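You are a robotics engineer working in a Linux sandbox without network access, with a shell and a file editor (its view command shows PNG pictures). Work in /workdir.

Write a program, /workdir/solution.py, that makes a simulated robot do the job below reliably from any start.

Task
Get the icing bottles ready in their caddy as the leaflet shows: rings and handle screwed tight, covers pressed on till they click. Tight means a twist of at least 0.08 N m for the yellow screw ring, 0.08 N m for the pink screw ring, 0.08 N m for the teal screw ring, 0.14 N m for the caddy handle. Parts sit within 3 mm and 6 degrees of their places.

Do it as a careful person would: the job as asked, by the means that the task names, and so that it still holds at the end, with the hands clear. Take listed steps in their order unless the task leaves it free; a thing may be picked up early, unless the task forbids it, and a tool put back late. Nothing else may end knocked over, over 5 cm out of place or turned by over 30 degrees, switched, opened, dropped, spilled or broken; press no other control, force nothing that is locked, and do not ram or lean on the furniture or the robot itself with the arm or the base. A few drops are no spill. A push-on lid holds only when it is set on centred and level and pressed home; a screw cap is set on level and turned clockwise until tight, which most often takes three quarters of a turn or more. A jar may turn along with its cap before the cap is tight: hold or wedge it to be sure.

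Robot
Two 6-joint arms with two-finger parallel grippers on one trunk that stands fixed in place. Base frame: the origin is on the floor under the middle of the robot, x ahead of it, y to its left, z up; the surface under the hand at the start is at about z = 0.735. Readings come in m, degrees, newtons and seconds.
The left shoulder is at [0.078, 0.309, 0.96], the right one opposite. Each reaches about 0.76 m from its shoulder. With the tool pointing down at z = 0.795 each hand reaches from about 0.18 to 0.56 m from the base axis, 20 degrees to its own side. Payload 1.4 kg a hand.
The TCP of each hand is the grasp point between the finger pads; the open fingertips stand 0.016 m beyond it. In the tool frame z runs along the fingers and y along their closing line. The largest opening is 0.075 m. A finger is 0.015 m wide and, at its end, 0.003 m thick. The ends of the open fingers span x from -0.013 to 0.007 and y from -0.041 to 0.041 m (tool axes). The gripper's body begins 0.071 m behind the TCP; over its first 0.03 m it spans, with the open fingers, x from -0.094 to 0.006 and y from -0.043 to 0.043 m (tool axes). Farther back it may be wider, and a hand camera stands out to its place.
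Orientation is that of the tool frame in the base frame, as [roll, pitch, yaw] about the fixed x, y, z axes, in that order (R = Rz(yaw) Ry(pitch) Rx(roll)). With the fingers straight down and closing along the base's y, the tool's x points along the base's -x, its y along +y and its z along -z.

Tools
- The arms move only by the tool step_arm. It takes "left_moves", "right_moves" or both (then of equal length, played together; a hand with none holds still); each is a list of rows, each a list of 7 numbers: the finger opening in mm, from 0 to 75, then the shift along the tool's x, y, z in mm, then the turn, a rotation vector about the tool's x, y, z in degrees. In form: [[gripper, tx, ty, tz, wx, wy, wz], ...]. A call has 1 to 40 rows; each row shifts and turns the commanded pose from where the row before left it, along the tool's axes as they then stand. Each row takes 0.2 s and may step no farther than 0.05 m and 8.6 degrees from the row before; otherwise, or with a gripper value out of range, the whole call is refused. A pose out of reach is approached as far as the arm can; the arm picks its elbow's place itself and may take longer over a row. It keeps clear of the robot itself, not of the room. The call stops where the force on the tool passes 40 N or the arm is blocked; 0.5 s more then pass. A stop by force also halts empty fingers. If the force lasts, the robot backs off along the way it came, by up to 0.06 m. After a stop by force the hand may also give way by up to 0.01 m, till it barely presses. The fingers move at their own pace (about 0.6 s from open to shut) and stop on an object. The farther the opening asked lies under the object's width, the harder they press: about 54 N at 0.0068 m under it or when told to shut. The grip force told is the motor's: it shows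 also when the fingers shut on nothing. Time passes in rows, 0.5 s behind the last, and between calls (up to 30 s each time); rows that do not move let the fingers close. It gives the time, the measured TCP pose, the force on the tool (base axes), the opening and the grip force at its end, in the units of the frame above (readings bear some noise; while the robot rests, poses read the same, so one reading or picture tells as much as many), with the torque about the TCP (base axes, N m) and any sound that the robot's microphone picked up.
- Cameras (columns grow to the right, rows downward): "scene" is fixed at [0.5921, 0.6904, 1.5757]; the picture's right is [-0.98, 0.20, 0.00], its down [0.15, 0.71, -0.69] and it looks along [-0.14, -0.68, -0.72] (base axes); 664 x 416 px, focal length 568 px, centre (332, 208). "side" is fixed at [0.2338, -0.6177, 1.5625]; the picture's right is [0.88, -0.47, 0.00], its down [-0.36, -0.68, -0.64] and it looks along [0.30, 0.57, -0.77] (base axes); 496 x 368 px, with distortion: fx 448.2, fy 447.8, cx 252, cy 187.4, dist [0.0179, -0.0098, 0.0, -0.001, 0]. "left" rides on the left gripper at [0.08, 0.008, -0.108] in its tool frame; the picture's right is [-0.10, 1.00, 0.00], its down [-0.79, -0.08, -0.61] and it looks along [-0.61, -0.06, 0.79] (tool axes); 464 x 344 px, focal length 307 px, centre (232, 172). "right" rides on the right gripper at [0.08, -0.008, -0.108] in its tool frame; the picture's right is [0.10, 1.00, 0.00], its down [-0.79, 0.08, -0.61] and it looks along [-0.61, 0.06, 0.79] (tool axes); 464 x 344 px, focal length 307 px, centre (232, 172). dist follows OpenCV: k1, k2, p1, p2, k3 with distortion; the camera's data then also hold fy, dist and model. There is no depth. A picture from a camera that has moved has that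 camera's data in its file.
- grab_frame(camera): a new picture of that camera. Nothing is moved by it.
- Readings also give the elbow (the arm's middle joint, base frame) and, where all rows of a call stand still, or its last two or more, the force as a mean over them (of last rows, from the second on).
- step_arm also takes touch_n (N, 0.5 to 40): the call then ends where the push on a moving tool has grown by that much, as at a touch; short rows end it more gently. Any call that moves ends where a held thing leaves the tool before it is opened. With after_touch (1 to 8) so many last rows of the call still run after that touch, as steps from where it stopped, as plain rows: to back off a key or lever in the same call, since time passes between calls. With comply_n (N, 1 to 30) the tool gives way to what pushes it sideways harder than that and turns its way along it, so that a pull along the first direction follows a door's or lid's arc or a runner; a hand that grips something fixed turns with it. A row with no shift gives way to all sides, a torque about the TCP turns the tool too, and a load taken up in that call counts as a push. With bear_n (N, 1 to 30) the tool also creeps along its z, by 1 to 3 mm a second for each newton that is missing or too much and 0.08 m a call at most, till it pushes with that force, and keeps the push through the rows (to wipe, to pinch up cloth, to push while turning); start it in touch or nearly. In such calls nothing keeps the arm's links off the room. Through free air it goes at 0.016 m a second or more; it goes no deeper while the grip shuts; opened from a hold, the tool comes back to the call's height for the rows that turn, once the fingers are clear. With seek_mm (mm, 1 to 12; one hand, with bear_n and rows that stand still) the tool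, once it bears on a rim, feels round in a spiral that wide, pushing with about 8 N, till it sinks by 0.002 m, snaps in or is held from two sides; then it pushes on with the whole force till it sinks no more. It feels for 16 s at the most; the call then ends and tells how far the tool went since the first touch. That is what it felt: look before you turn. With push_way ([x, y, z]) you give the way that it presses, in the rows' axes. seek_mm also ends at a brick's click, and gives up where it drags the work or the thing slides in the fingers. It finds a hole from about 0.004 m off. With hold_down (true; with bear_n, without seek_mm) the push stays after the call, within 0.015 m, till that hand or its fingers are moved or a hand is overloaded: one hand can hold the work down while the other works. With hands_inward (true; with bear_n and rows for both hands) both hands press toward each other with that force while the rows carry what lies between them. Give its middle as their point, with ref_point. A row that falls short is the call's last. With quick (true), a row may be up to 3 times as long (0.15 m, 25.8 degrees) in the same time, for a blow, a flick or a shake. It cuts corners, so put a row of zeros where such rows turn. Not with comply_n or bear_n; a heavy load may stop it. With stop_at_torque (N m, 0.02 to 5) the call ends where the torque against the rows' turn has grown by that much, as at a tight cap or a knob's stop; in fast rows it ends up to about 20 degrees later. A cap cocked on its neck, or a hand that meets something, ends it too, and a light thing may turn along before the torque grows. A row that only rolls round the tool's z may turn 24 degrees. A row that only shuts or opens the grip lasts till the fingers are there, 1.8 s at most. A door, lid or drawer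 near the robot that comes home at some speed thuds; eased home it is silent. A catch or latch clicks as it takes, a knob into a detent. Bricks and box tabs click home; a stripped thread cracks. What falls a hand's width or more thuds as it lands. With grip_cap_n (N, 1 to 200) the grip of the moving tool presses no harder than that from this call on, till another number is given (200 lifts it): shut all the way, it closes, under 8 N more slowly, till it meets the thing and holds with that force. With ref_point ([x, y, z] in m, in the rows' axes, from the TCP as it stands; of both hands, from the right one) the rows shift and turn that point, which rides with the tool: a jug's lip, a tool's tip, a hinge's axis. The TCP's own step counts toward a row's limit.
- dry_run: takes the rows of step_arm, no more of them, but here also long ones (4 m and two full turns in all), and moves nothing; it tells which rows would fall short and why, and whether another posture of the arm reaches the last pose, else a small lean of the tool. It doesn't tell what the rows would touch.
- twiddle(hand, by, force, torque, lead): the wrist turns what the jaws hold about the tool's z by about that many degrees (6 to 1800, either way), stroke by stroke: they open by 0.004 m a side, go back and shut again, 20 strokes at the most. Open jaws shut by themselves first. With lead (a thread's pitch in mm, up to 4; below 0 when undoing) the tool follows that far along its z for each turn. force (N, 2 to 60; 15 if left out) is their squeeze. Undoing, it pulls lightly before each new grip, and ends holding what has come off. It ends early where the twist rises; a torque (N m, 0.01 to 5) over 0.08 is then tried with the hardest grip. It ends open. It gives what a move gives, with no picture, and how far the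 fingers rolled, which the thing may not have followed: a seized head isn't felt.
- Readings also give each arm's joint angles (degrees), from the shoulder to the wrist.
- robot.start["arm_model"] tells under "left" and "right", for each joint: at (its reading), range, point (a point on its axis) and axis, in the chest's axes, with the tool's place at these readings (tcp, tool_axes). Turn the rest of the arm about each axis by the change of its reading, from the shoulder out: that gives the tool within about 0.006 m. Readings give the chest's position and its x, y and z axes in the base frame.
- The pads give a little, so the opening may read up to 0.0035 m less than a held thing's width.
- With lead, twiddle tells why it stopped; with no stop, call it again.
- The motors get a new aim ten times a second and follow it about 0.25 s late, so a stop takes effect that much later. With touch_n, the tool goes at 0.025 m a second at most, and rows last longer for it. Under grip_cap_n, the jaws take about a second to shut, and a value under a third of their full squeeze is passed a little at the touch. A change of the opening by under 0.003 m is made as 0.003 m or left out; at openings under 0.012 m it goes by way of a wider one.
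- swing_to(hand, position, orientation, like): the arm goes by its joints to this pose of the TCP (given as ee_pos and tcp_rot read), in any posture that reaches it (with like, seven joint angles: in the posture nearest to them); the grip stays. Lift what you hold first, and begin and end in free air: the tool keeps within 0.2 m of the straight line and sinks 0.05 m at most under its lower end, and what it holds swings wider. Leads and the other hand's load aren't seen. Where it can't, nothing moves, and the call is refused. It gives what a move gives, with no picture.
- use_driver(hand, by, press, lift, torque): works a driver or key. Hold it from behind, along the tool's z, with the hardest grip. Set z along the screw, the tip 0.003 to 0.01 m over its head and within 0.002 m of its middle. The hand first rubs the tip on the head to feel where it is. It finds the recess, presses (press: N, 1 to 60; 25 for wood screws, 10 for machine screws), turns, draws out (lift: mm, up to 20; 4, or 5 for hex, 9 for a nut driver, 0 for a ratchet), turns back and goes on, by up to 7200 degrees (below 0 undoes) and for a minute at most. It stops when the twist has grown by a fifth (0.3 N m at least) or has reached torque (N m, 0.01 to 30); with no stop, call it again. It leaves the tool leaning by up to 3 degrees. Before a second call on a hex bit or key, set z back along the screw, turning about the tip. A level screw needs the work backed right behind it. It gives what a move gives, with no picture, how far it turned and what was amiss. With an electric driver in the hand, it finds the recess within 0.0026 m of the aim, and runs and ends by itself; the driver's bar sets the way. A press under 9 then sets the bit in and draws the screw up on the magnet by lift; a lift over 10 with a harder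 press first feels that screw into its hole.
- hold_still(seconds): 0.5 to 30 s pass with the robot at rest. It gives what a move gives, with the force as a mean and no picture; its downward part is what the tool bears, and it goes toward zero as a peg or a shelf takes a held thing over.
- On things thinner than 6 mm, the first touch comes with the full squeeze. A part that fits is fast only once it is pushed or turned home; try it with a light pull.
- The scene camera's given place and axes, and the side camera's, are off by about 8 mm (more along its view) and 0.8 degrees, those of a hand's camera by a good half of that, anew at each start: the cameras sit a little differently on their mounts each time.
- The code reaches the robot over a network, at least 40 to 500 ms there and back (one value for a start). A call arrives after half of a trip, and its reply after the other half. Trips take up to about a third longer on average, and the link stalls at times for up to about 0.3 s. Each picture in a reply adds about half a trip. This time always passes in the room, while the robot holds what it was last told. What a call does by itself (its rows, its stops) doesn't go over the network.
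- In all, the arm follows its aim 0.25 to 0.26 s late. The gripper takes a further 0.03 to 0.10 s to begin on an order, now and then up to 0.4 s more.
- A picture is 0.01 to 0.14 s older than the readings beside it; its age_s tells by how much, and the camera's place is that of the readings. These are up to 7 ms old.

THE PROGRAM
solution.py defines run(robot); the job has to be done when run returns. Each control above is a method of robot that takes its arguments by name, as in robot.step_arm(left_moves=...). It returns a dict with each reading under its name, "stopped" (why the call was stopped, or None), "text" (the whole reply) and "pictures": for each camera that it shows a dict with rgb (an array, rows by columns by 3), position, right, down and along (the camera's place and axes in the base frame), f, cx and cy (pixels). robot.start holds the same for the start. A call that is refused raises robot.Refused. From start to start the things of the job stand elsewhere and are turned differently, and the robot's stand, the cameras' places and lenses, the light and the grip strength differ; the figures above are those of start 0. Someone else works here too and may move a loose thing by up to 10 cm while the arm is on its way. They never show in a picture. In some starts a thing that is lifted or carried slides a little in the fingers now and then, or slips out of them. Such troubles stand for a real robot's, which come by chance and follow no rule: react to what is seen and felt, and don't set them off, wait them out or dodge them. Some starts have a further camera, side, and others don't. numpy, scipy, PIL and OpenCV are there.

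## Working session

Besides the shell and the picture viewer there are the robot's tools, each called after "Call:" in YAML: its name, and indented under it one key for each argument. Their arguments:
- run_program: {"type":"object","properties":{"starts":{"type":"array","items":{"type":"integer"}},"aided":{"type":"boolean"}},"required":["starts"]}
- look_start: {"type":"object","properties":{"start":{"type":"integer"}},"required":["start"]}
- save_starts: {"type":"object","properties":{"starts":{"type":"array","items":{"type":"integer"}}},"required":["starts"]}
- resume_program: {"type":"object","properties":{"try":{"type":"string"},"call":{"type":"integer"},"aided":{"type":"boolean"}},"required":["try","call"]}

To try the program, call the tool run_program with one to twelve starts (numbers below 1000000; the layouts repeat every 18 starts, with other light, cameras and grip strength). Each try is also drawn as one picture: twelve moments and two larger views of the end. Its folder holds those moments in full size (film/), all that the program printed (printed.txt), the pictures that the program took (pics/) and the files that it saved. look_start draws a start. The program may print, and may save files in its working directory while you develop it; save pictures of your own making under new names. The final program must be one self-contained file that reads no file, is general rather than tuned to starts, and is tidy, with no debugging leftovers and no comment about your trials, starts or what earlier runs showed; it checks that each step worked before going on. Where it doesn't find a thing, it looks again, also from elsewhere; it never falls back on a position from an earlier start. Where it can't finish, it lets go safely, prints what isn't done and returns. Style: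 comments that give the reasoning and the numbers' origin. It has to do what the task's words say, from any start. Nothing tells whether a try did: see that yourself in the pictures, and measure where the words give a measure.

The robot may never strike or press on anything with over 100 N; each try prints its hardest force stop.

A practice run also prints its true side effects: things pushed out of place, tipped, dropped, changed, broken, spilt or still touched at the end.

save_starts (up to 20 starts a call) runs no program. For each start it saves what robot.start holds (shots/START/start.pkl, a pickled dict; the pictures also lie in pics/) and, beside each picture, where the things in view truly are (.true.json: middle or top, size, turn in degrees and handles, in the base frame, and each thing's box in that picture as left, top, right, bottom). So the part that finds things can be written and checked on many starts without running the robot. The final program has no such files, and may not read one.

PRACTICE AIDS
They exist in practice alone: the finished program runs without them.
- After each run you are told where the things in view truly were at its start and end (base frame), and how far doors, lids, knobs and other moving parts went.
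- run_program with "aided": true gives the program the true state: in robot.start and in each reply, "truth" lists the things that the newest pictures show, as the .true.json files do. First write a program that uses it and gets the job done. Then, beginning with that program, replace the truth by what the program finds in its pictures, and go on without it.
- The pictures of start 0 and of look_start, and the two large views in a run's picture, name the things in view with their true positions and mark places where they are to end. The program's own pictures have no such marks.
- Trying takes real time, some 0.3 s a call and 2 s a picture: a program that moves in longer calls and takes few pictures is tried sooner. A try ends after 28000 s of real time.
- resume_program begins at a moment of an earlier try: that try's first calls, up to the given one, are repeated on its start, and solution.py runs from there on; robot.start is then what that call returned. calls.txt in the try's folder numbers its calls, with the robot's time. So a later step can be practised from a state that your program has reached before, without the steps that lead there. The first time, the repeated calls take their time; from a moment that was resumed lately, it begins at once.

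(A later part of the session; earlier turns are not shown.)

Call:
run_program:
  starts: [0,1,3,4,5,6,7,8,9,10,11,12]
  aided: true

```text
start 0: the program ran to its end; ended at 2041 s after 915 calls; force stops 0; side effects: piping cover1 on the floor; picture: runs/016_start0/film.png
truly, at the start (base frame, m): bottle caddy middle [0.49, 0.035, 0.756], turned -90.0 degrees; yellow icing bottle middle [0.538, 0.289, 0.786], turned -37.0 degrees; piping nozzle middle [0.662, -0.21, 0.752], turned 56.0 degrees; pink icing bottle middle [0.642, 0.082, 0.786], turned 37.0 degrees; piping nozzle middle [0.633, 0.207, 0.752], turned 69.0 degrees; teal icing bottle middle [0.454, 0.198, 0.786], turned 18.0 degrees; piping nozzle middle [0.712, -0.297, 0.752], turned 48.0 degrees; nozzle brush middle [0.391, 0.295, 0.796], turned -90.0 degrees; yellow screw ring middle [0.597, -0.165, 0.743], turned -16.0 degrees; nozzle cover middle [0.351, -0.11, 0.746], turned 19.0 degrees; pink screw ring middle [0.394, -0.316, 0.743], turned -30.0 degrees; nozzle cover middle [0.421, -0.244, 0.746], turned 32.0 degrees; teal screw ring middle [0.433, -0.163, 0.743], turned -159.0 degrees; nozzle cover middle [0.485, -0.286, 0.746], turned 154.0 degrees; caddy handle middle [0.307, 0.151, 0.746], turned -128.0 degrees; white guide ring middle [0.385, -0.42, 0.743], turned -90.0 degrees
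truly, at the end (base frame, m): bottle caddy middle [0.49, 0.035, 0.756], turned -90.0 degrees; yellow icing bottle middle [0.464, 0.08, 0.794], turned -3.0 degrees; piping nozzle middle [0.542, 0.035, 0.854], turned 101.0 degrees; pink icing bottle middle [0.542, 0.035, 0.794], turned 88.0 degrees; piping nozzle middle [0.464, -0.009, 0.854], turned 48.0 degrees; teal icing bottle middle [0.464, -0.01, 0.794], turned -2.0 degrees; piping nozzle middle [0.464, 0.081, 0.854], turned 100.0 degrees; nozzle brush middle [0.391, 0.295, 0.796], turned -90.0 degrees; yellow screw ring middle [0.464, 0.08, 0.834], turned 139.0 degrees; nozzle cover middle [0.351, -0.11, 0.746], turned 19.0 degrees; pink screw ring middle [0.542, 0.035, 0.834], turned 76.0 degrees; nozzle cover middle [0.368, 0.958, 0.011], turned 116.0 degrees; teal screw ring middle [0.464, -0.01, 0.834], turned -92.0 degrees; nozzle cover middle [0.542, 0.035, 0.858], turned -179.0 degrees; caddy handle middle [0.307, 0.151, 0.746], turned -128.0 degrees; white guide ring middle [0.385, -0.42, 0.743], turned -90.0 degrees
Not done: cover, cover, handle, brush; no way was found to take the cover to its place.

start 1: the program ran to its end; ended at 1712 s after 782 calls; force stops 0; side effects: none; picture: runs/016_start1/film.png
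truly, at the start (base frame, m): bottle caddy middle [0.44, 0.035, 0.756], turned -90.0 degrees; yellow icing bottle middle [0.593, 0.101, 0.786], turned -18.0 degrees; piping nozzle middle [0.471, -0.196, 0.752], turned -153.0 degrees; pink icing bottle middle [0.424, -0.13, 0.786], turned -127.0 degrees; piping nozzle middle [0.239, -0.212, 0.752], turned -127.0 degrees; teal icing bottle middle [0.574, -0.069, 0.786], turned -88.0 degrees; piping nozzle middle [0.304, -0.107, 0.752], turned -91.0 degrees; nozzle brush middle [0.341, 0.295, 0.796], turned -90.0 degrees; yellow screw ring middle [0.296, 0.056, 0.743], turned 115.0 degrees; nozzle cover middle [0.471, -0.245, 0.746], turned -129.0 degrees; pink screw ring middle [0.35, -0.202, 0.743], turned -102.0 degrees; nozzle cover middle [0.263, -0.062, 0.746], turned 38.0 degrees; teal screw ring middle [0.395, -0.275, 0.743], turned -119.0 degrees; nozzle cover middle [0.54, -0.231, 0.746], turned 147.0 degrees; caddy handle middle [0.412, 0.2, 0.747], turned -8.0 degrees; white guide ring middle [0.335, -0.42, 0.743], turned -90.0 degrees
truly, at the end (base frame, m): bottle caddy middle [0.44, 0.035, 0.756], turned -90.0 degrees; yellow icing bottle middle [0.414, 0.08, 0.794], turned -2.0 degrees; piping nozzle middle [0.414, -0.01, 0.854], turned 63.0 degrees; pink icing bottle middle [0.492, 0.035, 0.794], turned -92.0 degrees; piping nozzle middle [0.414, 0.08, 0.854], turned -39.0 degrees; teal icing bottle middle [0.414, -0.01, 0.794], turned -91.0 degrees; piping nozzle middle [0.492, 0.035, 0.854], turned -60.0 degrees; nozzle brush middle [0.341, 0.295, 0.796], turned -90.0 degrees; yellow screw ring middle [0.414, 0.08, 0.834], turned 70.0 degrees; nozzle cover middle [0.414, -0.01, 0.858], turned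 -164.0 degrees; pink screw ring middle [0.492, 0.035, 0.835], turned 84.0 degrees; nozzle cover middle [0.492, 0.035, 0.858], turned -172.0 degrees; teal screw ring middle [0.414, -0.01, 0.834], turned -21.0 degrees; nozzle cover middle [0.414, 0.08, 0.858], turned 99.0 degrees; caddy handle middle [0.412, 0.2, 0.747], turned -8.0 degrees; white guide ring middle [0.335, -0.42, 0.743], turned -90.0 degrees
Not done: handle, brush; no clear way for the right arm.

start 3: the program ran to its end; ended at 3370 s after 1388 calls; force stops 0; side effects: none; picture: runs/016_start3/film.png
truly, at the start (base frame, m): bottle caddy middle [0.427, 0.005, 0.756], turned -85.0 degrees; yellow icing bottle middle [0.338, 0.195, 0.786], turned -12.0 degrees; piping nozzle middle [0.494, 0.18, 0.752], turned 108.0 degrees; pink icing bottle middle [0.271, 0.083, 0.786], turned 63.0 degrees; piping nozzle middle [0.519, -0.311, 0.752], turned 51.0 degrees; teal icing bottle middle [0.418, 0.198, 0.786], turned 119.0 degrees; piping nozzle middle [0.564, 0.107, 0.752], turned -172.0 degrees; nozzle brush middle [0.341, 0.295, 0.796], turned -90.0 degrees; yellow screw ring middle [0.496, -0.147, 0.743], turned 180.0 degrees; nozzle cover middle [0.608, -0.079, 0.746], turned -95.0 degrees; pink screw ring middle [0.307, -0.264, 0.743], turned -118.0 degrees; nozzle cover middle [0.413, -0.181, 0.746], turned 24.0 degrees; teal screw ring middle [0.283, -0.072, 0.743], turned -73.0 degrees; nozzle cover middle [0.361, -0.177, 0.746], turned -4.0 degrees; caddy handle middle [0.604, 0.203, 0.747], turned 119.0 degrees; white guide ring middle [0.335, -0.42, 0.743], turned -90.0 degrees
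truly, at the end (base frame, m): bottle caddy middle [0.426, 0.009, 0.756], turned -88.0 degrees; yellow icing bottle middle [0.398, 0.054, 0.794], turned 2.0 degrees; piping nozzle middle [0.401, -0.037, 0.854], turned -117.0 degrees; pink icing bottle middle [0.478, 0.011, 0.794], turned -177.0 degrees; teal icing bottle middle [0.401, -0.037, 0.794], turned 2.0 degrees; piping nozzle middle [0.398, 0.054, 0.854], turned 161.0 degrees; nozzle brush middle [0.356, 0.009, 0.799], turned 72.0 degrees; yellow screw ring middle [0.398, 0.054, 0.835], turned -17.0 degrees; nozzle cover middle [0.478, 0.011, 0.858], turned -2.0 degrees; pink screw ring middle [0.478, 0.011, 0.834], turned -55.0 degrees; nozzle cover middle [0.401, -0.037, 0.858], turned 163.0 degrees; teal screw ring middle [0.401, -0.037, 0.835], turned -51.0 degrees; nozzle cover middle [0.398, 0.054, 0.858], turned 101.0 degrees; caddy handle middle [0.426, 0.009, 0.847], turned -108.0 degrees; white guide ring middle [0.335, -0.42, 0.743], turned -90.0 degrees; purple wave ring middle [0.4, -0.485, 0.743], turned -90.0 degrees
Not done: brush; the brush was not found again.

start 4: the program ran to its end; ended at 2331 s after 1111 calls; force stops 0; side effects: none; picture: runs/016_start4/film.png
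truly, at the start (base frame, m): bottle caddy middle [0.595, -0.001, 0.756], turned -92.0 degrees; yellow icing bottle middle [0.401, 0.09, 0.786], turned -66.0 degrees; piping nozzle middle [0.603, -0.281, 0.752], turned -31.0 degrees; pink icing bottle middle [0.445, -0.101, 0.786], turned -140.0 degrees; piping nozzle middle [0.425, -0.328, 0.752], turned 168.0 degrees; teal icing bottle middle [0.749, -0.152, 0.786], turned -137.0 degrees; piping nozzle middle [0.412, -0.016, 0.752], turned -32.0 degrees; nozzle brush middle [0.491, 0.245, 0.796], turned -90.0 degrees; yellow screw ring middle [0.629, -0.214, 0.743], turned -88.0 degrees; nozzle cover middle [0.524, -0.364, 0.746], turned 9.0 degrees; pink screw ring middle [0.491, -0.243, 0.743], turned -85.0 degrees; nozzle cover middle [0.668, -0.13, 0.746], turned 179.0 degrees; teal screw ring middle [0.458, -0.385, 0.743], turned -147.0 degrees; nozzle cover middle [0.579, -0.351, 0.746], turned -4.0 degrees; caddy handle middle [0.597, 0.164, 0.747], turned 15.0 degrees; white guide ring middle [0.485, -0.47, 0.743], turned -90.0 degrees
truly, at the end (base frame, m): bottle caddy middle [0.594, -0.001, 0.756], turned -93.0 degrees; yellow icing bottle middle [0.571, 0.045, 0.794], turned -2.0 degrees; piping nozzle middle [0.647, -0.004, 0.854], turned -12.0 degrees; pink icing bottle middle [0.646, -0.004, 0.794], turned -95.0 degrees; piping nozzle middle [0.566, -0.046, 0.854], turned -103.0 degrees; teal icing bottle middle [0.566, -0.045, 0.794], turned -94.0 degrees; piping nozzle middle [0.571, 0.045, 0.854], turned -15.0 degrees; nozzle brush middle [0.491, 0.245, 0.796], turned -90.0 degrees; yellow screw ring middle [0.571, 0.045, 0.834], turned 68.0 degrees; nozzle cover middle [0.647, -0.004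, 0.858], turned 127.0 degrees; pink screw ring middle [0.646, -0.004, 0.834], turned 48.0 degrees; nozzle cover middle [0.566, -0.046, 0.858], turned 163.0 degrees; teal screw ring middle [0.566, -0.045, 0.834], turned -4.0 degrees; nozzle cover middle [0.571, 0.045, 0.858], turned 97.0 degrees; caddy handle middle [0.628, -0.071, 0.778], turned 50.0 degrees; white guide ring middle [0.485, -0.47, 0.743], turned -90.0 degrees
Not done: handle, brush; the handle is not where it was.

start 5: the program ran to its end; ended at 2093 s after 847 calls; force stops 0; side effects: none; picture: runs/016_start5/film.png
truly, at the start (base frame, m): bottle caddy middle [0.522, 0.12, 0.756], turned -84.0 degrees; yellow icing bottle middle [0.654, 0.314, 0.786], turned -9.0 degrees; piping nozzle middle [0.636, -0.086, 0.752], turned 26.0 degrees; pink icing bottle middle [0.336, 0.26, 0.786], turned 33.0 degrees; piping nozzle middle [0.311, 0.13, 0.752], turned 30.0 degrees; teal icing bottle middle [0.514, 0.27, 0.786], turned -67.0 degrees; piping nozzle middle [0.564, -0.202, 0.752], turned -117.0 degrees; nozzle brush middle [0.391, 0.345, 0.796], turned -90.0 degrees; yellow screw ring middle [0.662, -0.144, 0.743], turned -33.0 degrees; nozzle cover middle [0.339, -0.036, 0.746], turned -154.0 degrees; pink screw ring middle [0.317, -0.166, 0.743], turned 16.0 degrees; nozzle cover middle [0.475, -0.219, 0.746], turned -30.0 degrees; teal screw ring middle [0.514, -0.146, 0.743], turned -83.0 degrees; nozzle cover middle [0.491, -0.064, 0.746], turned 122.0 degrees; caddy handle middle [0.661, 0.128, 0.747], turned -92.0 degrees; white guide ring middle [0.385, -0.37, 0.743], turned -90.0 degrees
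truly, at the end (base frame, m): bottle caddy middle [0.522, 0.12, 0.756], turned -84.0 degrees; yellow icing bottle middle [0.492, 0.163, 0.794], turned -87.0 degrees; piping nozzle middle [0.574, 0.126, 0.854], turned 99.0 degrees; pink icing bottle middle [0.574, 0.126, 0.794], turned -176.0 degrees; piping nozzle middle [0.501, 0.073, 0.854], turned -152.0 degrees; teal icing bottle middle [0.501, 0.073, 0.794], turned 6.0 degrees; piping nozzle middle [0.491, 0.163, 0.854], turned -99.0 degrees; nozzle brush middle [0.391, 0.345, 0.796], turned -90.0 degrees; yellow screw ring middle [0.492, 0.163, 0.834], turned 138.0 degrees; nozzle cover middle [0.491, 0.163, 0.858], turned 104.0 degrees; pink screw ring middle [0.574, 0.126, 0.834], turned 178.0 degrees; nozzle cover middle [0.574, 0.126, 0.858], turned 4.0 degrees; teal screw ring middle [0.501, 0.073, 0.834], turned 20.0 degrees; nozzle cover middle [0.501, 0.073, 0.858], turned 133.0 degrees; caddy handle middle [0.661, 0.128, 0.747], turned -92.0 degrees; white guide ring middle [0.385, -0.37, 0.743], turned -90.0 degrees
Not done: handle, brush; no way was found to take the handle to its place.

start 6: the program ran to its end; ended at 2973 s after 1174 calls; force stops 0; side effects: none; picture: runs/016_start6/film.png
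truly, at the start (base frame, m): bottle caddy middle [0.49, 0.135, 0.756], turned -90.0 degrees; yellow icing bottle middle [0.362, 0.307, 0.786], turned -86.0 degrees; piping nozzle middle [0.36, 0.251, 0.752], turned -171.0 degrees; pink icing bottle middle [0.296, 0.105, 0.786], turned -14.0 degrees; piping nozzle middle [0.628, -0.226, 0.752], turned 75.0 degrees; teal icing bottle middle [0.532, 0.324, 0.786], turned -82.0 degrees; piping nozzle middle [0.558, -0.249, 0.752], turned 122.0 degrees; nozzle brush middle [0.391, 0.395, 0.796], turned -90.0 degrees; yellow screw ring middle [0.355, 0.101, 0.743], turned -179.0 degrees; nozzle cover middle [0.624, 0.093, 0.746], turned 123.0 degrees; pink screw ring middle [0.535, -0.132, 0.743], turned -170.0 degrees; nozzle cover middle [0.477, -0.085, 0.746], turned -174.0 degrees; teal screw ring middle [0.304, -0.114, 0.743], turned -180.0 degrees; nozzle cover middle [0.356, -0.147, 0.746], turned 33.0 degrees; caddy handle middle [0.662, 0.201, 0.747], turned -58.0 degrees; white guide ring middle [0.385, -0.32, 0.743], turned -90.0 degrees
truly, at the end (base frame, m): bottle caddy middle [0.49, 0.135, 0.756], turned -90.0 degrees; yellow icing bottle middle [0.464, 0.18, 0.794], turned 88.0 degrees; piping nozzle middle [0.464, 0.18, 0.854], turned -162.0 degrees; pink icing bottle middle [0.542, 0.135, 0.794], turned 88.0 degrees; piping nozzle middle [0.464, 0.091, 0.854], turned 120.0 degrees; teal icing bottle middle [0.464, 0.091, 0.794], turned 88.0 degrees; piping nozzle middle [0.542, 0.135, 0.854], turned -171.0 degrees; nozzle brush middle [0.422, 0.136, 0.799], turned -142.0 degrees; yellow screw ring middle [0.464, 0.18, 0.834], turned 147.0 degrees; nozzle cover middle [0.464, 0.091, 0.858],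 turned 100.0 degrees; pink screw ring middle [0.542, 0.135, 0.834], turned -25.0 degrees; nozzle cover middle [0.542, 0.135, 0.858], turned 179.0 degrees; teal screw ring middle [0.464, 0.091, 0.834], turned -84.0 degrees; nozzle cover middle [0.464, 0.18, 0.858], turned 96.0 degrees; caddy handle middle [0.49, 0.135, 0.847], turned -157.0 degrees; white guide ring middle [0.385, -0.32, 0.743], turned -90.0 degrees
Not done: brush; no way was found to take the brush to its place.

start 7: the program ran to its end; ended at 2002 s after 812 calls; force stops 0; side effects: none; picture: runs/016_start7/film.png
truly, at the start (base frame, m): bottle caddy middle [0.44, -0.065, 0.756], turned -90.0 degrees; yellow icing bottle middle [0.566, 0.187, 0.786], turned 122.0 degrees; piping nozzle middle [0.629, -0.317, 0.752], turned 24.0 degrees; pink icing bottle middle [0.249, 0.113, 0.786], turned 38.0 degrees; piping nozzle middle [0.249, -0.358, 0.752], turned 115.0 degrees; teal icing bottle middle [0.448, 0.12, 0.786], turned 10.0 degrees; piping nozzle middle [0.48, -0.207, 0.752], turned -119.0 degrees; nozzle brush middle [0.341, 0.195, 0.796], turned -90.0 degrees; yellow screw ring middle [0.606, -0.041, 0.743], turned 67.0 degrees; nozzle cover middle [0.623, -0.14, 0.746], turned -5.0 degrees; pink screw ring middle [0.283, -0.157, 0.743], turned -71.0 degrees; nozzle cover middle [0.525, -0.271, 0.746], turned 85.0 degrees; teal screw ring middle [0.403, -0.301, 0.743], turned -116.0 degrees; nozzle cover middle [0.289, -0.235, 0.746], turned -154.0 degrees; caddy handle middle [0.35, 0.113, 0.747], turned -47.0 degrees; white guide ring middle [0.335, -0.52, 0.743], turned -90.0 degrees
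truly, at the end (base frame, m): bottle caddy middle [0.44, -0.065, 0.756], turned -90.0 degrees; yellow icing bottle middle [0.414, -0.02, 0.794], turned 178.0 degrees; piping nozzle middle [0.413, -0.11, 0.854], turned 74.0 degrees; pink icing bottle middle [0.492, -0.065, 0.794], turned -92.0 degrees; piping nozzle middle [0.414, -0.02, 0.854], turned -49.0 degrees; teal icing bottle middle [0.414, -0.11, 0.794], turned 88.0 degrees; piping nozzle middle [0.492, -0.065, 0.854], turned 67.0 degrees; nozzle brush middle [0.341, 0.195, 0.796], turned -90.0 degrees; yellow screw ring middle [0.414, -0.02, 0.835], turned -162.0 degrees; nozzle cover middle [0.413, -0.11, 0.858], turned 176.0 degrees; pink screw ring middle [0.492, -0.065, 0.835], turned -57.0 degrees; nozzle cover middle [0.414, -0.02, 0.858], turned 98.0 degrees; teal screw ring middle [0.414, -0.11, 0.834], turned 91.0 degrees; nozzle cover middle [0.492, -0.065, 0.858], turned -171.0 degrees; caddy handle middle [0.35, 0.113, 0.747], turned -47.0 degrees; white guide ring middle [0.335, -0.52, 0.743], turned -90.0 degrees
Not done: handle, brush; no way was found to take the handle to its place.

start 8: the program ran to its end; ended at 2323 s after 976 calls; force stops 0; side effects: none; picture: runs/016_start8/film.png
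truly, at the start (base frame, m): bottle caddy middle [0.52, 0.086, 0.756], turned -91.0 degrees; yellow icing bottle middle [0.536, 0.276, 0.786], turned -72.0 degrees; piping nozzle middle [0.412, 0.253, 0.752], turned -171.0 degrees; pink icing bottle middle [0.326, 0.216, 0.786], turned 110.0 degrees; piping nozzle middle [0.387, -0.124, 0.752], turned 176.0 degrees; teal icing bottle middle [0.661, 0.338, 0.786], turned 47.0 degrees; piping nozzle middle [0.318, -0.296, 0.752], turned 8.0 degrees; nozzle brush middle [0.391, 0.345, 0.796], turned -90.0 degrees; yellow screw ring middle [0.604, -0.122, 0.743], turned -177.0 degrees; nozzle cover middle [0.406, -0.194, 0.746], turned -141.0 degrees; pink screw ring middle [0.655, 0.167, 0.743], turned -148.0 degrees; nozzle cover middle [0.426, -0.073, 0.746], turned 173.0 degrees; teal screw ring middle [0.371, -0.069, 0.743], turned -70.0 degrees; nozzle cover middle [0.573, -0.184, 0.746], turned -65.0 degrees; caddy handle middle [0.342, 0.104, 0.747], turned 32.0 degrees; white guide ring middle [0.385, -0.37, 0.743], turned -90.0 degrees
truly, at the end (base frame, m): bottle caddy middle [0.52, 0.086, 0.756], turned -91.0 degrees; yellow icing bottle middle [0.495, 0.132, 0.794], turned -92.0 degrees; piping nozzle middle [0.493, 0.041, 0.854], turned 61.0 degrees; pink icing bottle middle [0.572, 0.085, 0.794], turned -92.0 degrees; piping nozzle middle [0.495, 0.132, 0.854], turned -125.0 degrees; teal icing bottle middle [0.493, 0.041, 0.794], turned 89.0 degrees; nozzle brush middle [0.391, 0.345, 0.796], turned -90.0 degrees; yellow screw ring middle [0.495, 0.132, 0.834], turned -49.0 degrees; nozzle cover middle [0.572, 0.086, 0.858], turned 165.0 degrees; pink screw ring middle [0.572, 0.085, 0.834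], turned -23.0 degrees; nozzle cover middle [0.495, 0.132, 0.858], turned 62.0 degrees; teal screw ring middle [0.493, 0.041, 0.834], turned 17.0 degrees; nozzle cover middle [0.493, 0.041, 0.858], turned -158.0 degrees; caddy handle middle [0.557, 0.151, 0.78], turned -32.0 degrees; white guide ring middle [0.385, -0.37, 0.743], turned -90.0 degrees; purple wave ring middle [0.45, -0.435, 0.743], turned -90.0 degrees
Not done: handle, brush; the handle is not where it was.

start 9: the program ran to its end; ended at 2167 s after 1020 calls; force stops 0; side effects: piping nozzle2 on the floor; picture: runs/016_start9/film.png
truly, at the start (base frame, m): bottle caddy middle [0.49, 0.085, 0.756], turned -90.0 degrees; yellow icing bottle middle [0.57, 0.348, 0.786], turned -50.0 degrees; piping nozzle middle [0.302, 0.098, 0.752], turned 153.0 degrees; pink icing bottle middle [0.467, 0.25, 0.786], turned -145.0 degrees; piping nozzle middle [0.684, -0.067, 0.752], turned 57.0 degrees; teal icing bottle middle [0.679, 0.029, 0.786], turned 4.0 degrees; piping nozzle middle [0.45, -0.197, 0.752], turned -49.0 degrees; nozzle brush middle [0.391, 0.345, 0.796], turned -90.0 degrees; yellow screw ring middle [0.592, -0.253, 0.743], turned 144.0 degrees; nozzle cover middle [0.559, -0.082, 0.746], turned 173.0 degrees; pink screw ring middle [0.352, 0.154, 0.743], turned 22.0 degrees; nozzle cover middle [0.483, -0.057, 0.746], turned -138.0 degrees; teal screw ring middle [0.354, 0.033, 0.743], turned 78.0 degrees; nozzle cover middle [0.335, -0.138, 0.746], turned -15.0 degrees; caddy handle middle [0.675, 0.262, 0.747], turned 82.0 degrees; white guide ring middle [0.385, -0.37, 0.743], turned -90.0 degrees
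truly, at the end (base frame, m): bottle caddy middle [0.49, 0.085, 0.756], turned -90.0 degrees; yellow icing bottle middle [0.464, 0.13, 0.794], turned -92.0 degrees; piping nozzle middle [0.464, 0.13, 0.854], turned 152.0 degrees; pink icing bottle middle [0.542, 0.085, 0.794], turned -178.0 degrees; piping nozzle middle [0.464, 0.04, 0.854], turned 69.0 degrees; teal icing bottle middle [0.464, 0.04, 0.794], turned -2.0 degrees; piping nozzle middle [0.881, 0.949, 0.008], turned 172.0 degrees; nozzle brush middle [0.391, 0.345, 0.796], turned -90.0 degrees; yellow screw ring middle [0.464, 0.13, 0.834], turned -50.0 degrees; nozzle cover middle [0.542, 0.086, 0.858], turned 12.0 degrees; pink screw ring middle [0.542, 0.085, 0.835], turned 147.0 degrees; nozzle cover middle [0.483, -0.057, 0.746], turned -138.0 degrees; teal screw ring middle [0.464, 0.04, 0.834], turned -122.0 degrees; nozzle cover middle [0.335, -0.138, 0.746], turned -15.0 degrees; caddy handle middle [0.675, 0.262, 0.747], turned 82.0 degrees; white guide ring middle [0.385, -0.37, 0.743], turned -90.0 degrees
Not done: cover, cover, cover, handle, brush; the cover did not click.

start 10: the program ran to its end; ended at 2056 s after 931 calls; force stops 0; side effects: none; picture: runs/016_start10/film.png
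truly, at the start (base frame, m): bottle caddy middle [0.51, 0.048, 0.756], turned -88.0 degrees; yellow icing bottle middle [0.622, 0.25, 0.786], turned -45.0 degrees; piping nozzle middle [0.554, 0.204, 0.752], turned 67.0 degrees; pink icing bottle middle [0.414, 0.227, 0.786], turned -96.0 degrees; piping nozzle middle [0.436, -0.232, 0.752], turned 71.0 degrees; teal icing bottle middle [0.298, 0.228, 0.786], turned 175.0 degrees; piping nozzle middle [0.495, -0.197, 0.752], turned 117.0 degrees; nozzle brush middle [0.391, 0.295, 0.796], turned -90.0 degrees; yellow screw ring middle [0.588, -0.171, 0.743], turned 158.0 degrees; nozzle cover middle [0.439, -0.153, 0.746], turned -60.0 degrees; pink screw ring middle [0.646, -0.023, 0.743], turned 114.0 degrees; nozzle cover middle [0.535, -0.086, 0.746], turned 4.0 degrees; teal screw ring middle [0.319, 0.144, 0.743], turned 45.0 degrees; nozzle cover middle [0.558, -0.325, 0.746], turned 18.0 degrees; caddy handle middle [0.329, 0.023, 0.747], turned 80.0 degrees; white guide ring middle [0.385, -0.42, 0.743], turned -90.0 degrees
truly, at the end (base frame, m): bottle caddy middle [0.51, 0.048, 0.756], turned -88.0 degrees; yellow icing bottle middle [0.484, 0.093, 0.794], turned 1.0 degrees; piping nozzle middle [0.484, 0.092, 0.854], turned 45.0 degrees; pink icing bottle middle [0.562, 0.049, 0.794], turned 90.0 degrees; piping nozzle middle [0.486, 0.002, 0.854], turned -64.0 degrees; teal icing bottle middle [0.486, 0.002, 0.794], turned -91.0 degrees; piping nozzle middle [0.562, 0.05, 0.854], turned 99.0 degrees; nozzle brush middle [0.391, 0.295, 0.796], turned -90.0 degrees; yellow screw ring middle [0.484, 0.093, 0.834], turned -73.0 degrees; nozzle cover middle [0.486, 0.002, 0.858], turned 62.0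 degrees; pink screw ring middle [0.562, 0.049, 0.834], turned -108.0 degrees; nozzle cover middle [0.484, 0.092, 0.858], turned 90.0 degrees; teal screw ring middle [0.486, 0.002, 0.834], turned 173.0 degrees; nozzle cover middle [0.562, 0.05, 0.858], turned -180.0 degrees; caddy handle middle [0.478, 0.039, 0.777], turned 58.0 degrees; white guide ring middle [0.385, -0.42, 0.743], turned -90.0 degrees
Not done: handle, brush; the handle is not where it was.

start 11: the program ran to its end; ended at 3619 s after 1696 calls; force stops 0; side effects: piping handle is still touched; picture: runs/016_start11/film.png
truly, at the start (base frame, m): bottle caddy middle [0.483, 0.034, 0.756], turned -92.0 degrees; yellow icing bottle middle [0.631, 0.198, 0.786], turned -123.0 degrees; piping nozzle middle [0.475, -0.341, 0.752], turned 69.0 degrees; pink icing bottle middle [0.324, 0.15, 0.786], turned 23.0 degrees; piping nozzle middle [0.526, -0.104, 0.752], turned -19.0 degrees; teal icing bottle middle [0.309, 0.236, 0.786], turned -5.0 degrees; piping nozzle middle [0.593, -0.184, 0.752], turned -126.0 degrees; nozzle brush middle [0.391, 0.295, 0.796], turned -90.0 degrees; yellow screw ring middle [0.629, 0.088, 0.743], turned -144.0 degrees; nozzle cover middle [0.541, -0.183, 0.746], turned 154.0 degrees; pink screw ring middle [0.445, -0.222, 0.743], turned -106.0 degrees; nozzle cover middle [0.347, -0.112, 0.746], turned -36.0 degrees; teal screw ring middle [0.629, -0.097, 0.743], turned -1.0 degrees; nozzle cover middle [0.356, -0.229, 0.746], turned 26.0 degrees; caddy handle middle [0.504, 0.278, 0.747], turned -105.0 degrees; white guide ring middle [0.385, -0.42, 0.743], turned -90.0 degrees
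truly, at the end (base frame, m): bottle caddy middle [0.483, 0.033, 0.756], turned -92.0 degrees; yellow icing bottle middle [0.458, 0.079, 0.794], turned -92.0 degrees; piping nozzle middle [0.536, 0.032, 0.854], turned 99.0 degrees; pink icing bottle middle [0.535, 0.032, 0.794], turned 176.0 degrees; piping nozzle middle [0.459, 0.078, 0.854], turned 2.0 degrees; teal icing bottle middle [0.456, -0.011, 0.794], turned 86.0 degrees; piping nozzle middle [0.456, -0.01, 0.854], turned -83.0 degrees; nozzle brush middle [0.391, 0.295, 0.796], turned -90.0 degrees; yellow screw ring middle [0.458, 0.079, 0.834], turned 41.0 degrees; nozzle cover middle [0.456, -0.01, 0.858], turned 151.0 degrees; pink screw ring middle [0.535, 0.032, 0.834], turned 27.0 degrees; nozzle cover middle [0.459, 0.078, 0.858], turned 76.0 degrees; teal screw ring middle [0.456, -0.011, 0.834], turned 160.0 degrees; nozzle cover middle [0.536, 0.032, 0.858], turned 178.0 degrees; caddy handle middle [0.215, 0.377, 0.996], turned -117.0 degrees; white guide ring middle [0.385, -0.42, 0.743], turned -90.0 degrees
Not done: handle, brush; the handle did not go in.

start 12: the program ran to its end; ended at 2080 s after 847 calls; force stops 0; side effects: piping cover0 is still touched; picture: runs/016_start12/film.png
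truly, at the start (base frame, m): bottle caddy middle [0.332, 0.055, 0.756], turned 63.0 degrees; yellow icing bottle middle [0.5, 0.26, 0.786], turned 151.0 degrees; piping nozzle middle [0.428, -0.252, 0.752], turned 38.0 degrees; pink icing bottle middle [0.522, 0.071, 0.786], turned 168.0 degrees; piping nozzle middle [0.531, -0.158, 0.752], turned 162.0 degrees; teal icing bottle middle [0.627, 0.027, 0.786], turned 156.0 degrees; piping nozzle middle [0.317, -0.284, 0.752], turned -115.0 degrees; nozzle brush middle [0.341, 0.245, 0.796], turned -90.0 degrees; yellow screw ring middle [0.308, -0.379, 0.743], turned -177.0 degrees; nozzle cover middle [0.42, -0.339, 0.746], turned 176.0 degrees; pink screw ring middle [0.275, -0.176, 0.743], turned -139.0 degrees; nozzle cover middle [0.481, -0.3, 0.746], turned 39.0 degrees; teal screw ring middle [0.585, -0.127, 0.743], turned -24.0 degrees; nozzle cover middle [0.54, -0.04, 0.746], turned -110.0 degrees; caddy handle middle [0.381, 0.293, 0.747], turned 155.0 degrees; white guide ring middle [0.335, -0.47, 0.743], turned -90.0 degrees
truly, at the end (base frame, m): bottle caddy middle [0.332, 0.055, 0.756], turned 63.0 degrees; yellow icing bottle middle [0.334, 0.003, 0.794], turned 61.0 degrees; piping nozzle middle [0.285, 0.079, 0.854], turned -70.0 degrees; pink icing bottle middle [0.285, 0.079, 0.794], turned 60.0 degrees; piping nozzle middle [0.335, 0.003, 0.854], turned -179.0 degrees; teal icing bottle middle [0.375, 0.083, 0.794], turned 151.0 degrees; piping nozzle middle [0.375, 0.083, 0.854], turned 67.0 degrees; nozzle brush middle [0.341, 0.245, 0.796], turned -90.0 degrees; yellow screw ring middle [0.334, 0.003, 0.834], turned -49.0 degrees; nozzle cover middle [0.273, -0.421, 1.015], turned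 64.0 degrees; pink screw ring middle [0.285, 0.079, 0.834], turned -31.0 degrees; nozzle cover middle [0.375, 0.083, 0.858], turned -146.0 degrees; teal screw ring middle [0.375, 0.083, 0.834], turned 125.0 degrees; nozzle cover middle [0.335, 0.003, 0.858], turned -178.0 degrees; caddy handle middle [0.381, 0.293, 0.747], turned 155.0 degrees; white guide ring middle [0.335, -0.47, 0.743], turned -90.0 degrees
Not done: cover, handle, brush; the left arm was stopped on its way: None.
```

```bash
cd /workdir && cp -r src old/src_016 && for s in 0 1 3 4 5 6 7 8 9 10 11 12; do echo "#### $s"; grep -E "^(TROUBLE|survey|  NO ENTRY)|^== step" runs/016_start$s/say.txt | awk '/^== step/{last=$0; next} {if(last){print last; last=""}; print}' | cut -c1-150 | uniq -c | head -24; done
```

```text
#### 0
      1 survey errors 1 0 1 1 1 6 1 0 1 1 1 1 0 1 1
      1 == step 0 pink bottle t 209 call 126
      1 TROUBLE the pink bottle is not where it was [None, None] [0.1 1.8 0.0] y37 t0 foot 0
      1   NO ENTRY
      1 == step 2 teal bottle t 407 call 227
      1 TROUBLE the left arm was stopped on its way: stopped in row 6 (left hand): the held thing left the tool; the commanded pose is now the measured one ['
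      1 == step 4 nozzle t 625 call 346
      1 TROUBLE the nozzle is not where it was [None, 'stopped in row 2 (right hand): the held thing left the tool; the commanded pose is now the measured one
      1 == step 10 cover t 1864 call 840
      1 TROUBLE the right arm was stopped on its way: stopped in row 4 (right hand): the held thing left the tool; the commanded pose is now the measured one 
      1 TROUBLE the cover was not found again [None, None] [  26.1 -137.2   -0.8] y19 t97 foot -2
      6 TROUBLE no way was found to take the cover to its place [None, None] [  26.1 -137.2   -0.8] y19 t97 foot -2
#### 1
      1 survey errors 1 1 1 1 0 1 1 0 1 1 1 1 1 1 1
      1 == step 12 handle t 1696 call 777
      8 TROUBLE no clear way for the right arm [None, None] [-1.3  0.0 -0.2] y-8 t87 foot -7
#### 3
      1 survey errors 1 1 1 1 1 0 1 1 1 1 1 2 1 1 0
      1 == step 12 handle t 2013 call 784
      1 TROUBLE the handle is not where it was [None, None] [ 8.4  4.7 -0.2] y180 t87 foot -11
      4   NO ENTRY
      1 == step 13 brush t 2524 call 996
      1 TROUBLE the brush is not where it was [None, None] [ 3.7  3.8 -2.4] y-89 t5 foot 5
      6   NO ENTRY
      1 TROUBLE the brush did not go in [None, None] [ 2.0 -2.7  1.5] y53 t5 foot 30
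      1 TROUBLE the brush sits askew [None, None] [ 3.3 -0.7  1.7] y73 t0 foot 8
      3   NO ENTRY
      1 TROUBLE the brush sits askew [None, None] [0.0 3.4 1.5] y72 t0 foot 8
      1   NO ENTRY
      1 TROUBLE the brush sits askew [None, None] [0.2 0.9 1.8] y72 t0 foot 8
      1 TROUBLE the brush sits askew [None, None] [-0.5  1.9  1.4] y72 t0 foot 8
      1 TROUBLE the brush is not where it was [None, None] [ 2.0 -1.2  1.4] y72 t4 foot 8
      1 TROUBLE the brush was not found again [None, None] [ 2.0 -1.2  1.4] y72 t4 foot 8
#### 4
      1 survey errors 2 0 1 1 1 1 1 1 2 1 1 1 1 0 2
      1 == step 12 handle t 2106 call 996
      1 TROUBLE the handle did not come tight [None, None] [-33.8  67.7  71.7] y50 t113 foot -8
      1 TROUBLE the handle is not where it was [None, None] [-33.9  67.8  71.7] y50 t113 foot -8
      1 TROUBLE the handle is not where it was [None, None] [-34.5  67.7  71.6] y50 t113 foot -8
      1 TROUBLE the handle is not where it was [None, None] [-34.9  67.9  71.6] y50 t113 foot -8
      1 TROUBLE the handle is not where it was [None, None] [-34.8  68.0  71.8] y50 t113 foot -8
      1 TROUBLE the handle is not where it was [None, None] [-34.7  68.0  71.8] y50 t113 foot -8
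      1 TROUBLE the handle is not where it was [None, None] [-34.9  68.0  71.8] y50 t113 foot -8
      1 TROUBLE the handle is not where it was [None, None] [-35.2  67.9  71.7] y50 t113 foot -8
#### 5
      1 survey errors 1 1 2 1 1 3 1 1 1 1 1 0 1 1 1
      1 == step 12 handle t 2067 call 844
      8 TROUBLE no way was found to take the handle to its place [None, None] [ 2.3  2.2 -0.2] y-92 t87 foot -7
#### 6
      1 survey errors 1 2 2 1 2 2 1 2 0 0 1 1 1 1 1
      1 == step 13 brush t 2445 call 923
      1 TROUBLE the brush is not where it was [None, None] [-0.1 -0.8 -2.5] y-90 t0 foot 5
      1 TROUBLE the brush sits askew [None, None] [-0.4 -1.0  0.8] y-140 t0 foot 8
      1 TROUBLE the brush sits askew [None, None] [ 0.8 -2.3  0.7] y-140 t0 foot 8
      3   NO ENTRY
      1 TROUBLE the brush sits askew [None, None] [ 5.1 -0.8  1.8] y-141 t0 foot 8
      1 TROUBLE the brush sits askew [None, None] [ 5.5 -1.8  1.7] y-142 t0 foot 8
      1 TROUBLE the brush is not where it was [None, None] [ 5.5 -1.5  1.7] y-142 t0 foot 8
      1 TROUBLE the brush was not found again [None, None] [ 5.5 -1.5  1.7] y-142 t0 foot 8
      1 TROUBLE no way was found to take the brush to its place [None, None] [ 5.5 -1.5  1.7] y-142 t0 foot 8
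#### 7
      1 survey errors 1 1 1 1 1 2 1 1 1 1 1 1 0 1 1
      1 == step 5 nozzle t 619 call 296
      3   NO ENTRY
      1 == step 12 handle t 1979 call 808
      8 TROUBLE no way was found to take the handle to its place [None, None] [-2.2  1.2 -0.1] y-47 t87 foot -7
#### 8
      1 survey errors 1 0 2 2 15 1 1 1 1 1 1 1 1 1 1
      1 == step 1 yellow bottle t 314 call 158
      1   NO ENTRY
      1 == step 3 nozzle t 474 call 240
      1 TROUBLE the nozzle is not where it was [None, None] [-2.2  2.0 -0.2] y8 t0 foot 0
      1 == step 5 nozzle t 687 call 335
      1 TROUBLE the nozzle is not where it was [None, None] [-67.8 -19.7  -0.2] y-171 t0 foot 0
      1 == step 12 handle t 2104 call 875
      1 TROUBLE the handle did not come tight [None, None] [-34.2 -66.9  70.2] y-32 t114 foot -8
      1 TROUBLE the handle is not where it was [None, None] [-35.7 -66.5  70.2] y-32 t114 foot -8
      1 TROUBLE the handle is not where it was [None, None] [-35.7 -66.0  70.2] y-32 t114 foot -8
      1 TROUBLE the handle is not where it was [None, None] [-35.3 -66.3  70.2] y-32 t114 foot -8
      1 TROUBLE the handle is not where it was [None, None] [-35.5 -66.5  70.2] y-32 t114 foot -8
      1 TROUBLE the handle is not where it was [None, None] [-35.2 -67.2  70.2] y-32 t114 foot -8
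      1 TROUBLE the handle is not where it was [None, None] [-35.6 -66.0  70.2] y-32 t114 foot -8
      1 TROUBLE the handle is not where it was [None, None] [-34.9 -66.7  70.3] y-32 t114 foot -8
#### 9
      1 survey errors 0 1 1 1 1 5 0 1 1 1 1 1 1 1 0
      1 == step 3 nozzle t 394 call 224
      6   NO ENTRY
      1 TROUBLE the nozzle did not go in [None, None] [ 0.7 -2.7 -0.6] y-39 t10 foot 120
      2   NO ENTRY
      1 == step 8 teal ring t 1419 call 699
      1 TROUBLE the teal ring is not where it was [None, None] [-52.2  59.6  -0.1] y75 t0 foot 0
      1 == step 9 cover t 1783 call 832
      1 TROUBLE the cover did not click [None, None] [-2.9 -0.5  0.5] y3 t0 foot 107
      1 TROUBLE the cover did not click [None, None] [-1.1 -2.0  0.9] y3 t0 foot 107
      1 TROUBLE the cover did not click [None, None] [-1.8 -0.2  0.8] y3 t0 foot 107
      1 TROUBLE the cover did not click [None, None] [-1.0 -0.0  0.6] y8 t0 foot 107
      1 TROUBLE the cover did not click [None, None] [-0.3  1.0  0.3] y8 t0 foot 107
      1 TROUBLE the cover did not click [None, None] [-2.1 -0.1  0.7] y10 t0 foot 108
      1 TROUBLE the cover did not click [None, None] [-0.8  0.3  0.7] y11 t0 foot 108
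      1 TROUBLE the cover did not click [None, None] [-1.3 -0.2  0.7] y12 t0 foot 108
#### 10
      1 survey errors 1 1 2 2 2 1 1 1 2 1 0 0 1 1 1
      1 == step 12 handle t 1887 call 843
      1 TROUBLE the handle is not where it was [None, None] [32.1  9.3 73.6] y58 t87 foot 20
      1 TROUBLE the handle is not where it was [None, None] [31.6  9.2 73.5] y58 t87 foot 20
      1 TROUBLE the handle is not where it was [None, None] [31.6  9.3 73.5] y58 t87 foot 20
      1 TROUBLE the handle is not where it was [None, None] [31.9  9.5 73.6] y58 t87 foot 20
      1 TROUBLE the handle is not where it was [None, None] [31.9  9.8 73.6] y58 t87 foot 20
      2 TROUBLE the handle is not where it was [None, None] [31.9  9.6 73.6] y58 t87 foot 20
      1 TROUBLE the handle is not where it was [None, None] [31.9  9.5 73.6] y58 t87 foot 20
#### 11
      1 survey errors 1 1 0 1 2 2 1 1 1 0 1 0 1 1 1
      1 == step 0 pink bottle t 237 call 121
      1 TROUBLE the left arm was stopped on its way: stopped in row 6 (left hand): the held thing left the tool; the commanded pose is now the measured one ['
      1 TROUBLE the pink bottle is not where it was [None, None] [ 6.2  2.4 -0.3] y12 t90 foot 0
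      1 == step 7 yellow ring t 1223 call 534
      1 TROUBLE the yellow ring is not where it was [None, None] [-4.5 59.5  0.1] y-144 t0 foot 0
      1 == step 8 teal ring t 1617 call 665
      1 TROUBLE the teal ring is not where it was [None, None] [-6.6  1.0 -2.4] y6 t4 foot 100
      1 TROUBLE the teal ring is not where it was [None, None] [-7.2 -0.4 -2.5] y6 t4 foot 100
      1 TROUBLE the teal ring is not where it was [None, None] [-7.6  0.4 -2.5] y6 t4 foot 100
      1 TROUBLE the teal ring is not where it was [None, None] [-6.6 -1.2 -2.4] y6 t4 foot 100
      1 == step 12 handle t 2308 call 939
      6   NO ENTRY
      1 TROUBLE the handle did not go in [None, None] [ 0.4  0.8 -2.3] y178 t1 foot 50
      6   NO ENTRY
      1 TROUBLE the handle did not go in [None, None] [ 0.2 -1.5 -0.4] y-161 t1 foot 49
      6   NO ENTRY
      1 TROUBLE the handle did not go in [None, None] [ 0.5  0.7 -0.9] y-180 t1 foot 52
      6   NO ENTRY
      1 TROUBLE the handle did not go in [None, None] [ 0.3 -1.4 -0.0] y-169 t1 foot 52
      6   NO ENTRY
      1 TROUBLE the handle did not go in [None, None] [ 0.6 -1.2 -0.5] y-169 t1 foot 54
      6   NO ENTRY
      1 TROUBLE the handle did not go in [None, None] [ 0.8 -1.9  0.3] y-170 t1 foot 52
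#### 12
      1 survey errors 1 1 1 1 1 2 1 1 1 0 1 1 1 0 1
      1 == step 0 teal bottle t 232 call 125
      1 TROUBLE the teal bottle is not where it was [None, None] [ 0.0  1.0 -0.1] y156 t0 foot 0
      1 == step 5 nozzle t 659 call 317
      1 TROUBLE the nozzle is not where it was [None, None] [-20.7 -73.6  -0.2] y30 t0 foot 0
      1 == step 11 cover t 1951 call 785
      1 TROUBLE the left arm was stopped on its way: None [None, None] [-0.1 -1.2  0.4] y151 t3 foot 152
      1 TROUBLE the left arm was stopped on its way: None [None, None] [-0.6 -0.5  0.4] y151 t3 foot 151
      1 TROUBLE the left arm was stopped on its way: None [None, None] [-0.4 -1.1  0.6] y151 t3 foot 152
      1 TROUBLE the left arm was stopped on its way: None [None, None] [-1.0 -0.5  0.4] y151 t3 foot 153
      1 TROUBLE the left arm was stopped on its way: None [None, None] [-1.1 -1.2 -0.3] y151 t3 foot 152
      1 TROUBLE the left arm was stopped on its way: None [None, None] [ 0.2 -1.9  0.3] y151 t3 foot 153
      1 TROUBLE the left arm was stopped on its way: None [None, None] [-0.9 -0.5  0.1] y151 t3 foot 152
      1 TROUBLE the left arm was stopped on its way: None [None, None] [-0.6 -0.9 -0.1] y151 t3 foot 153
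```

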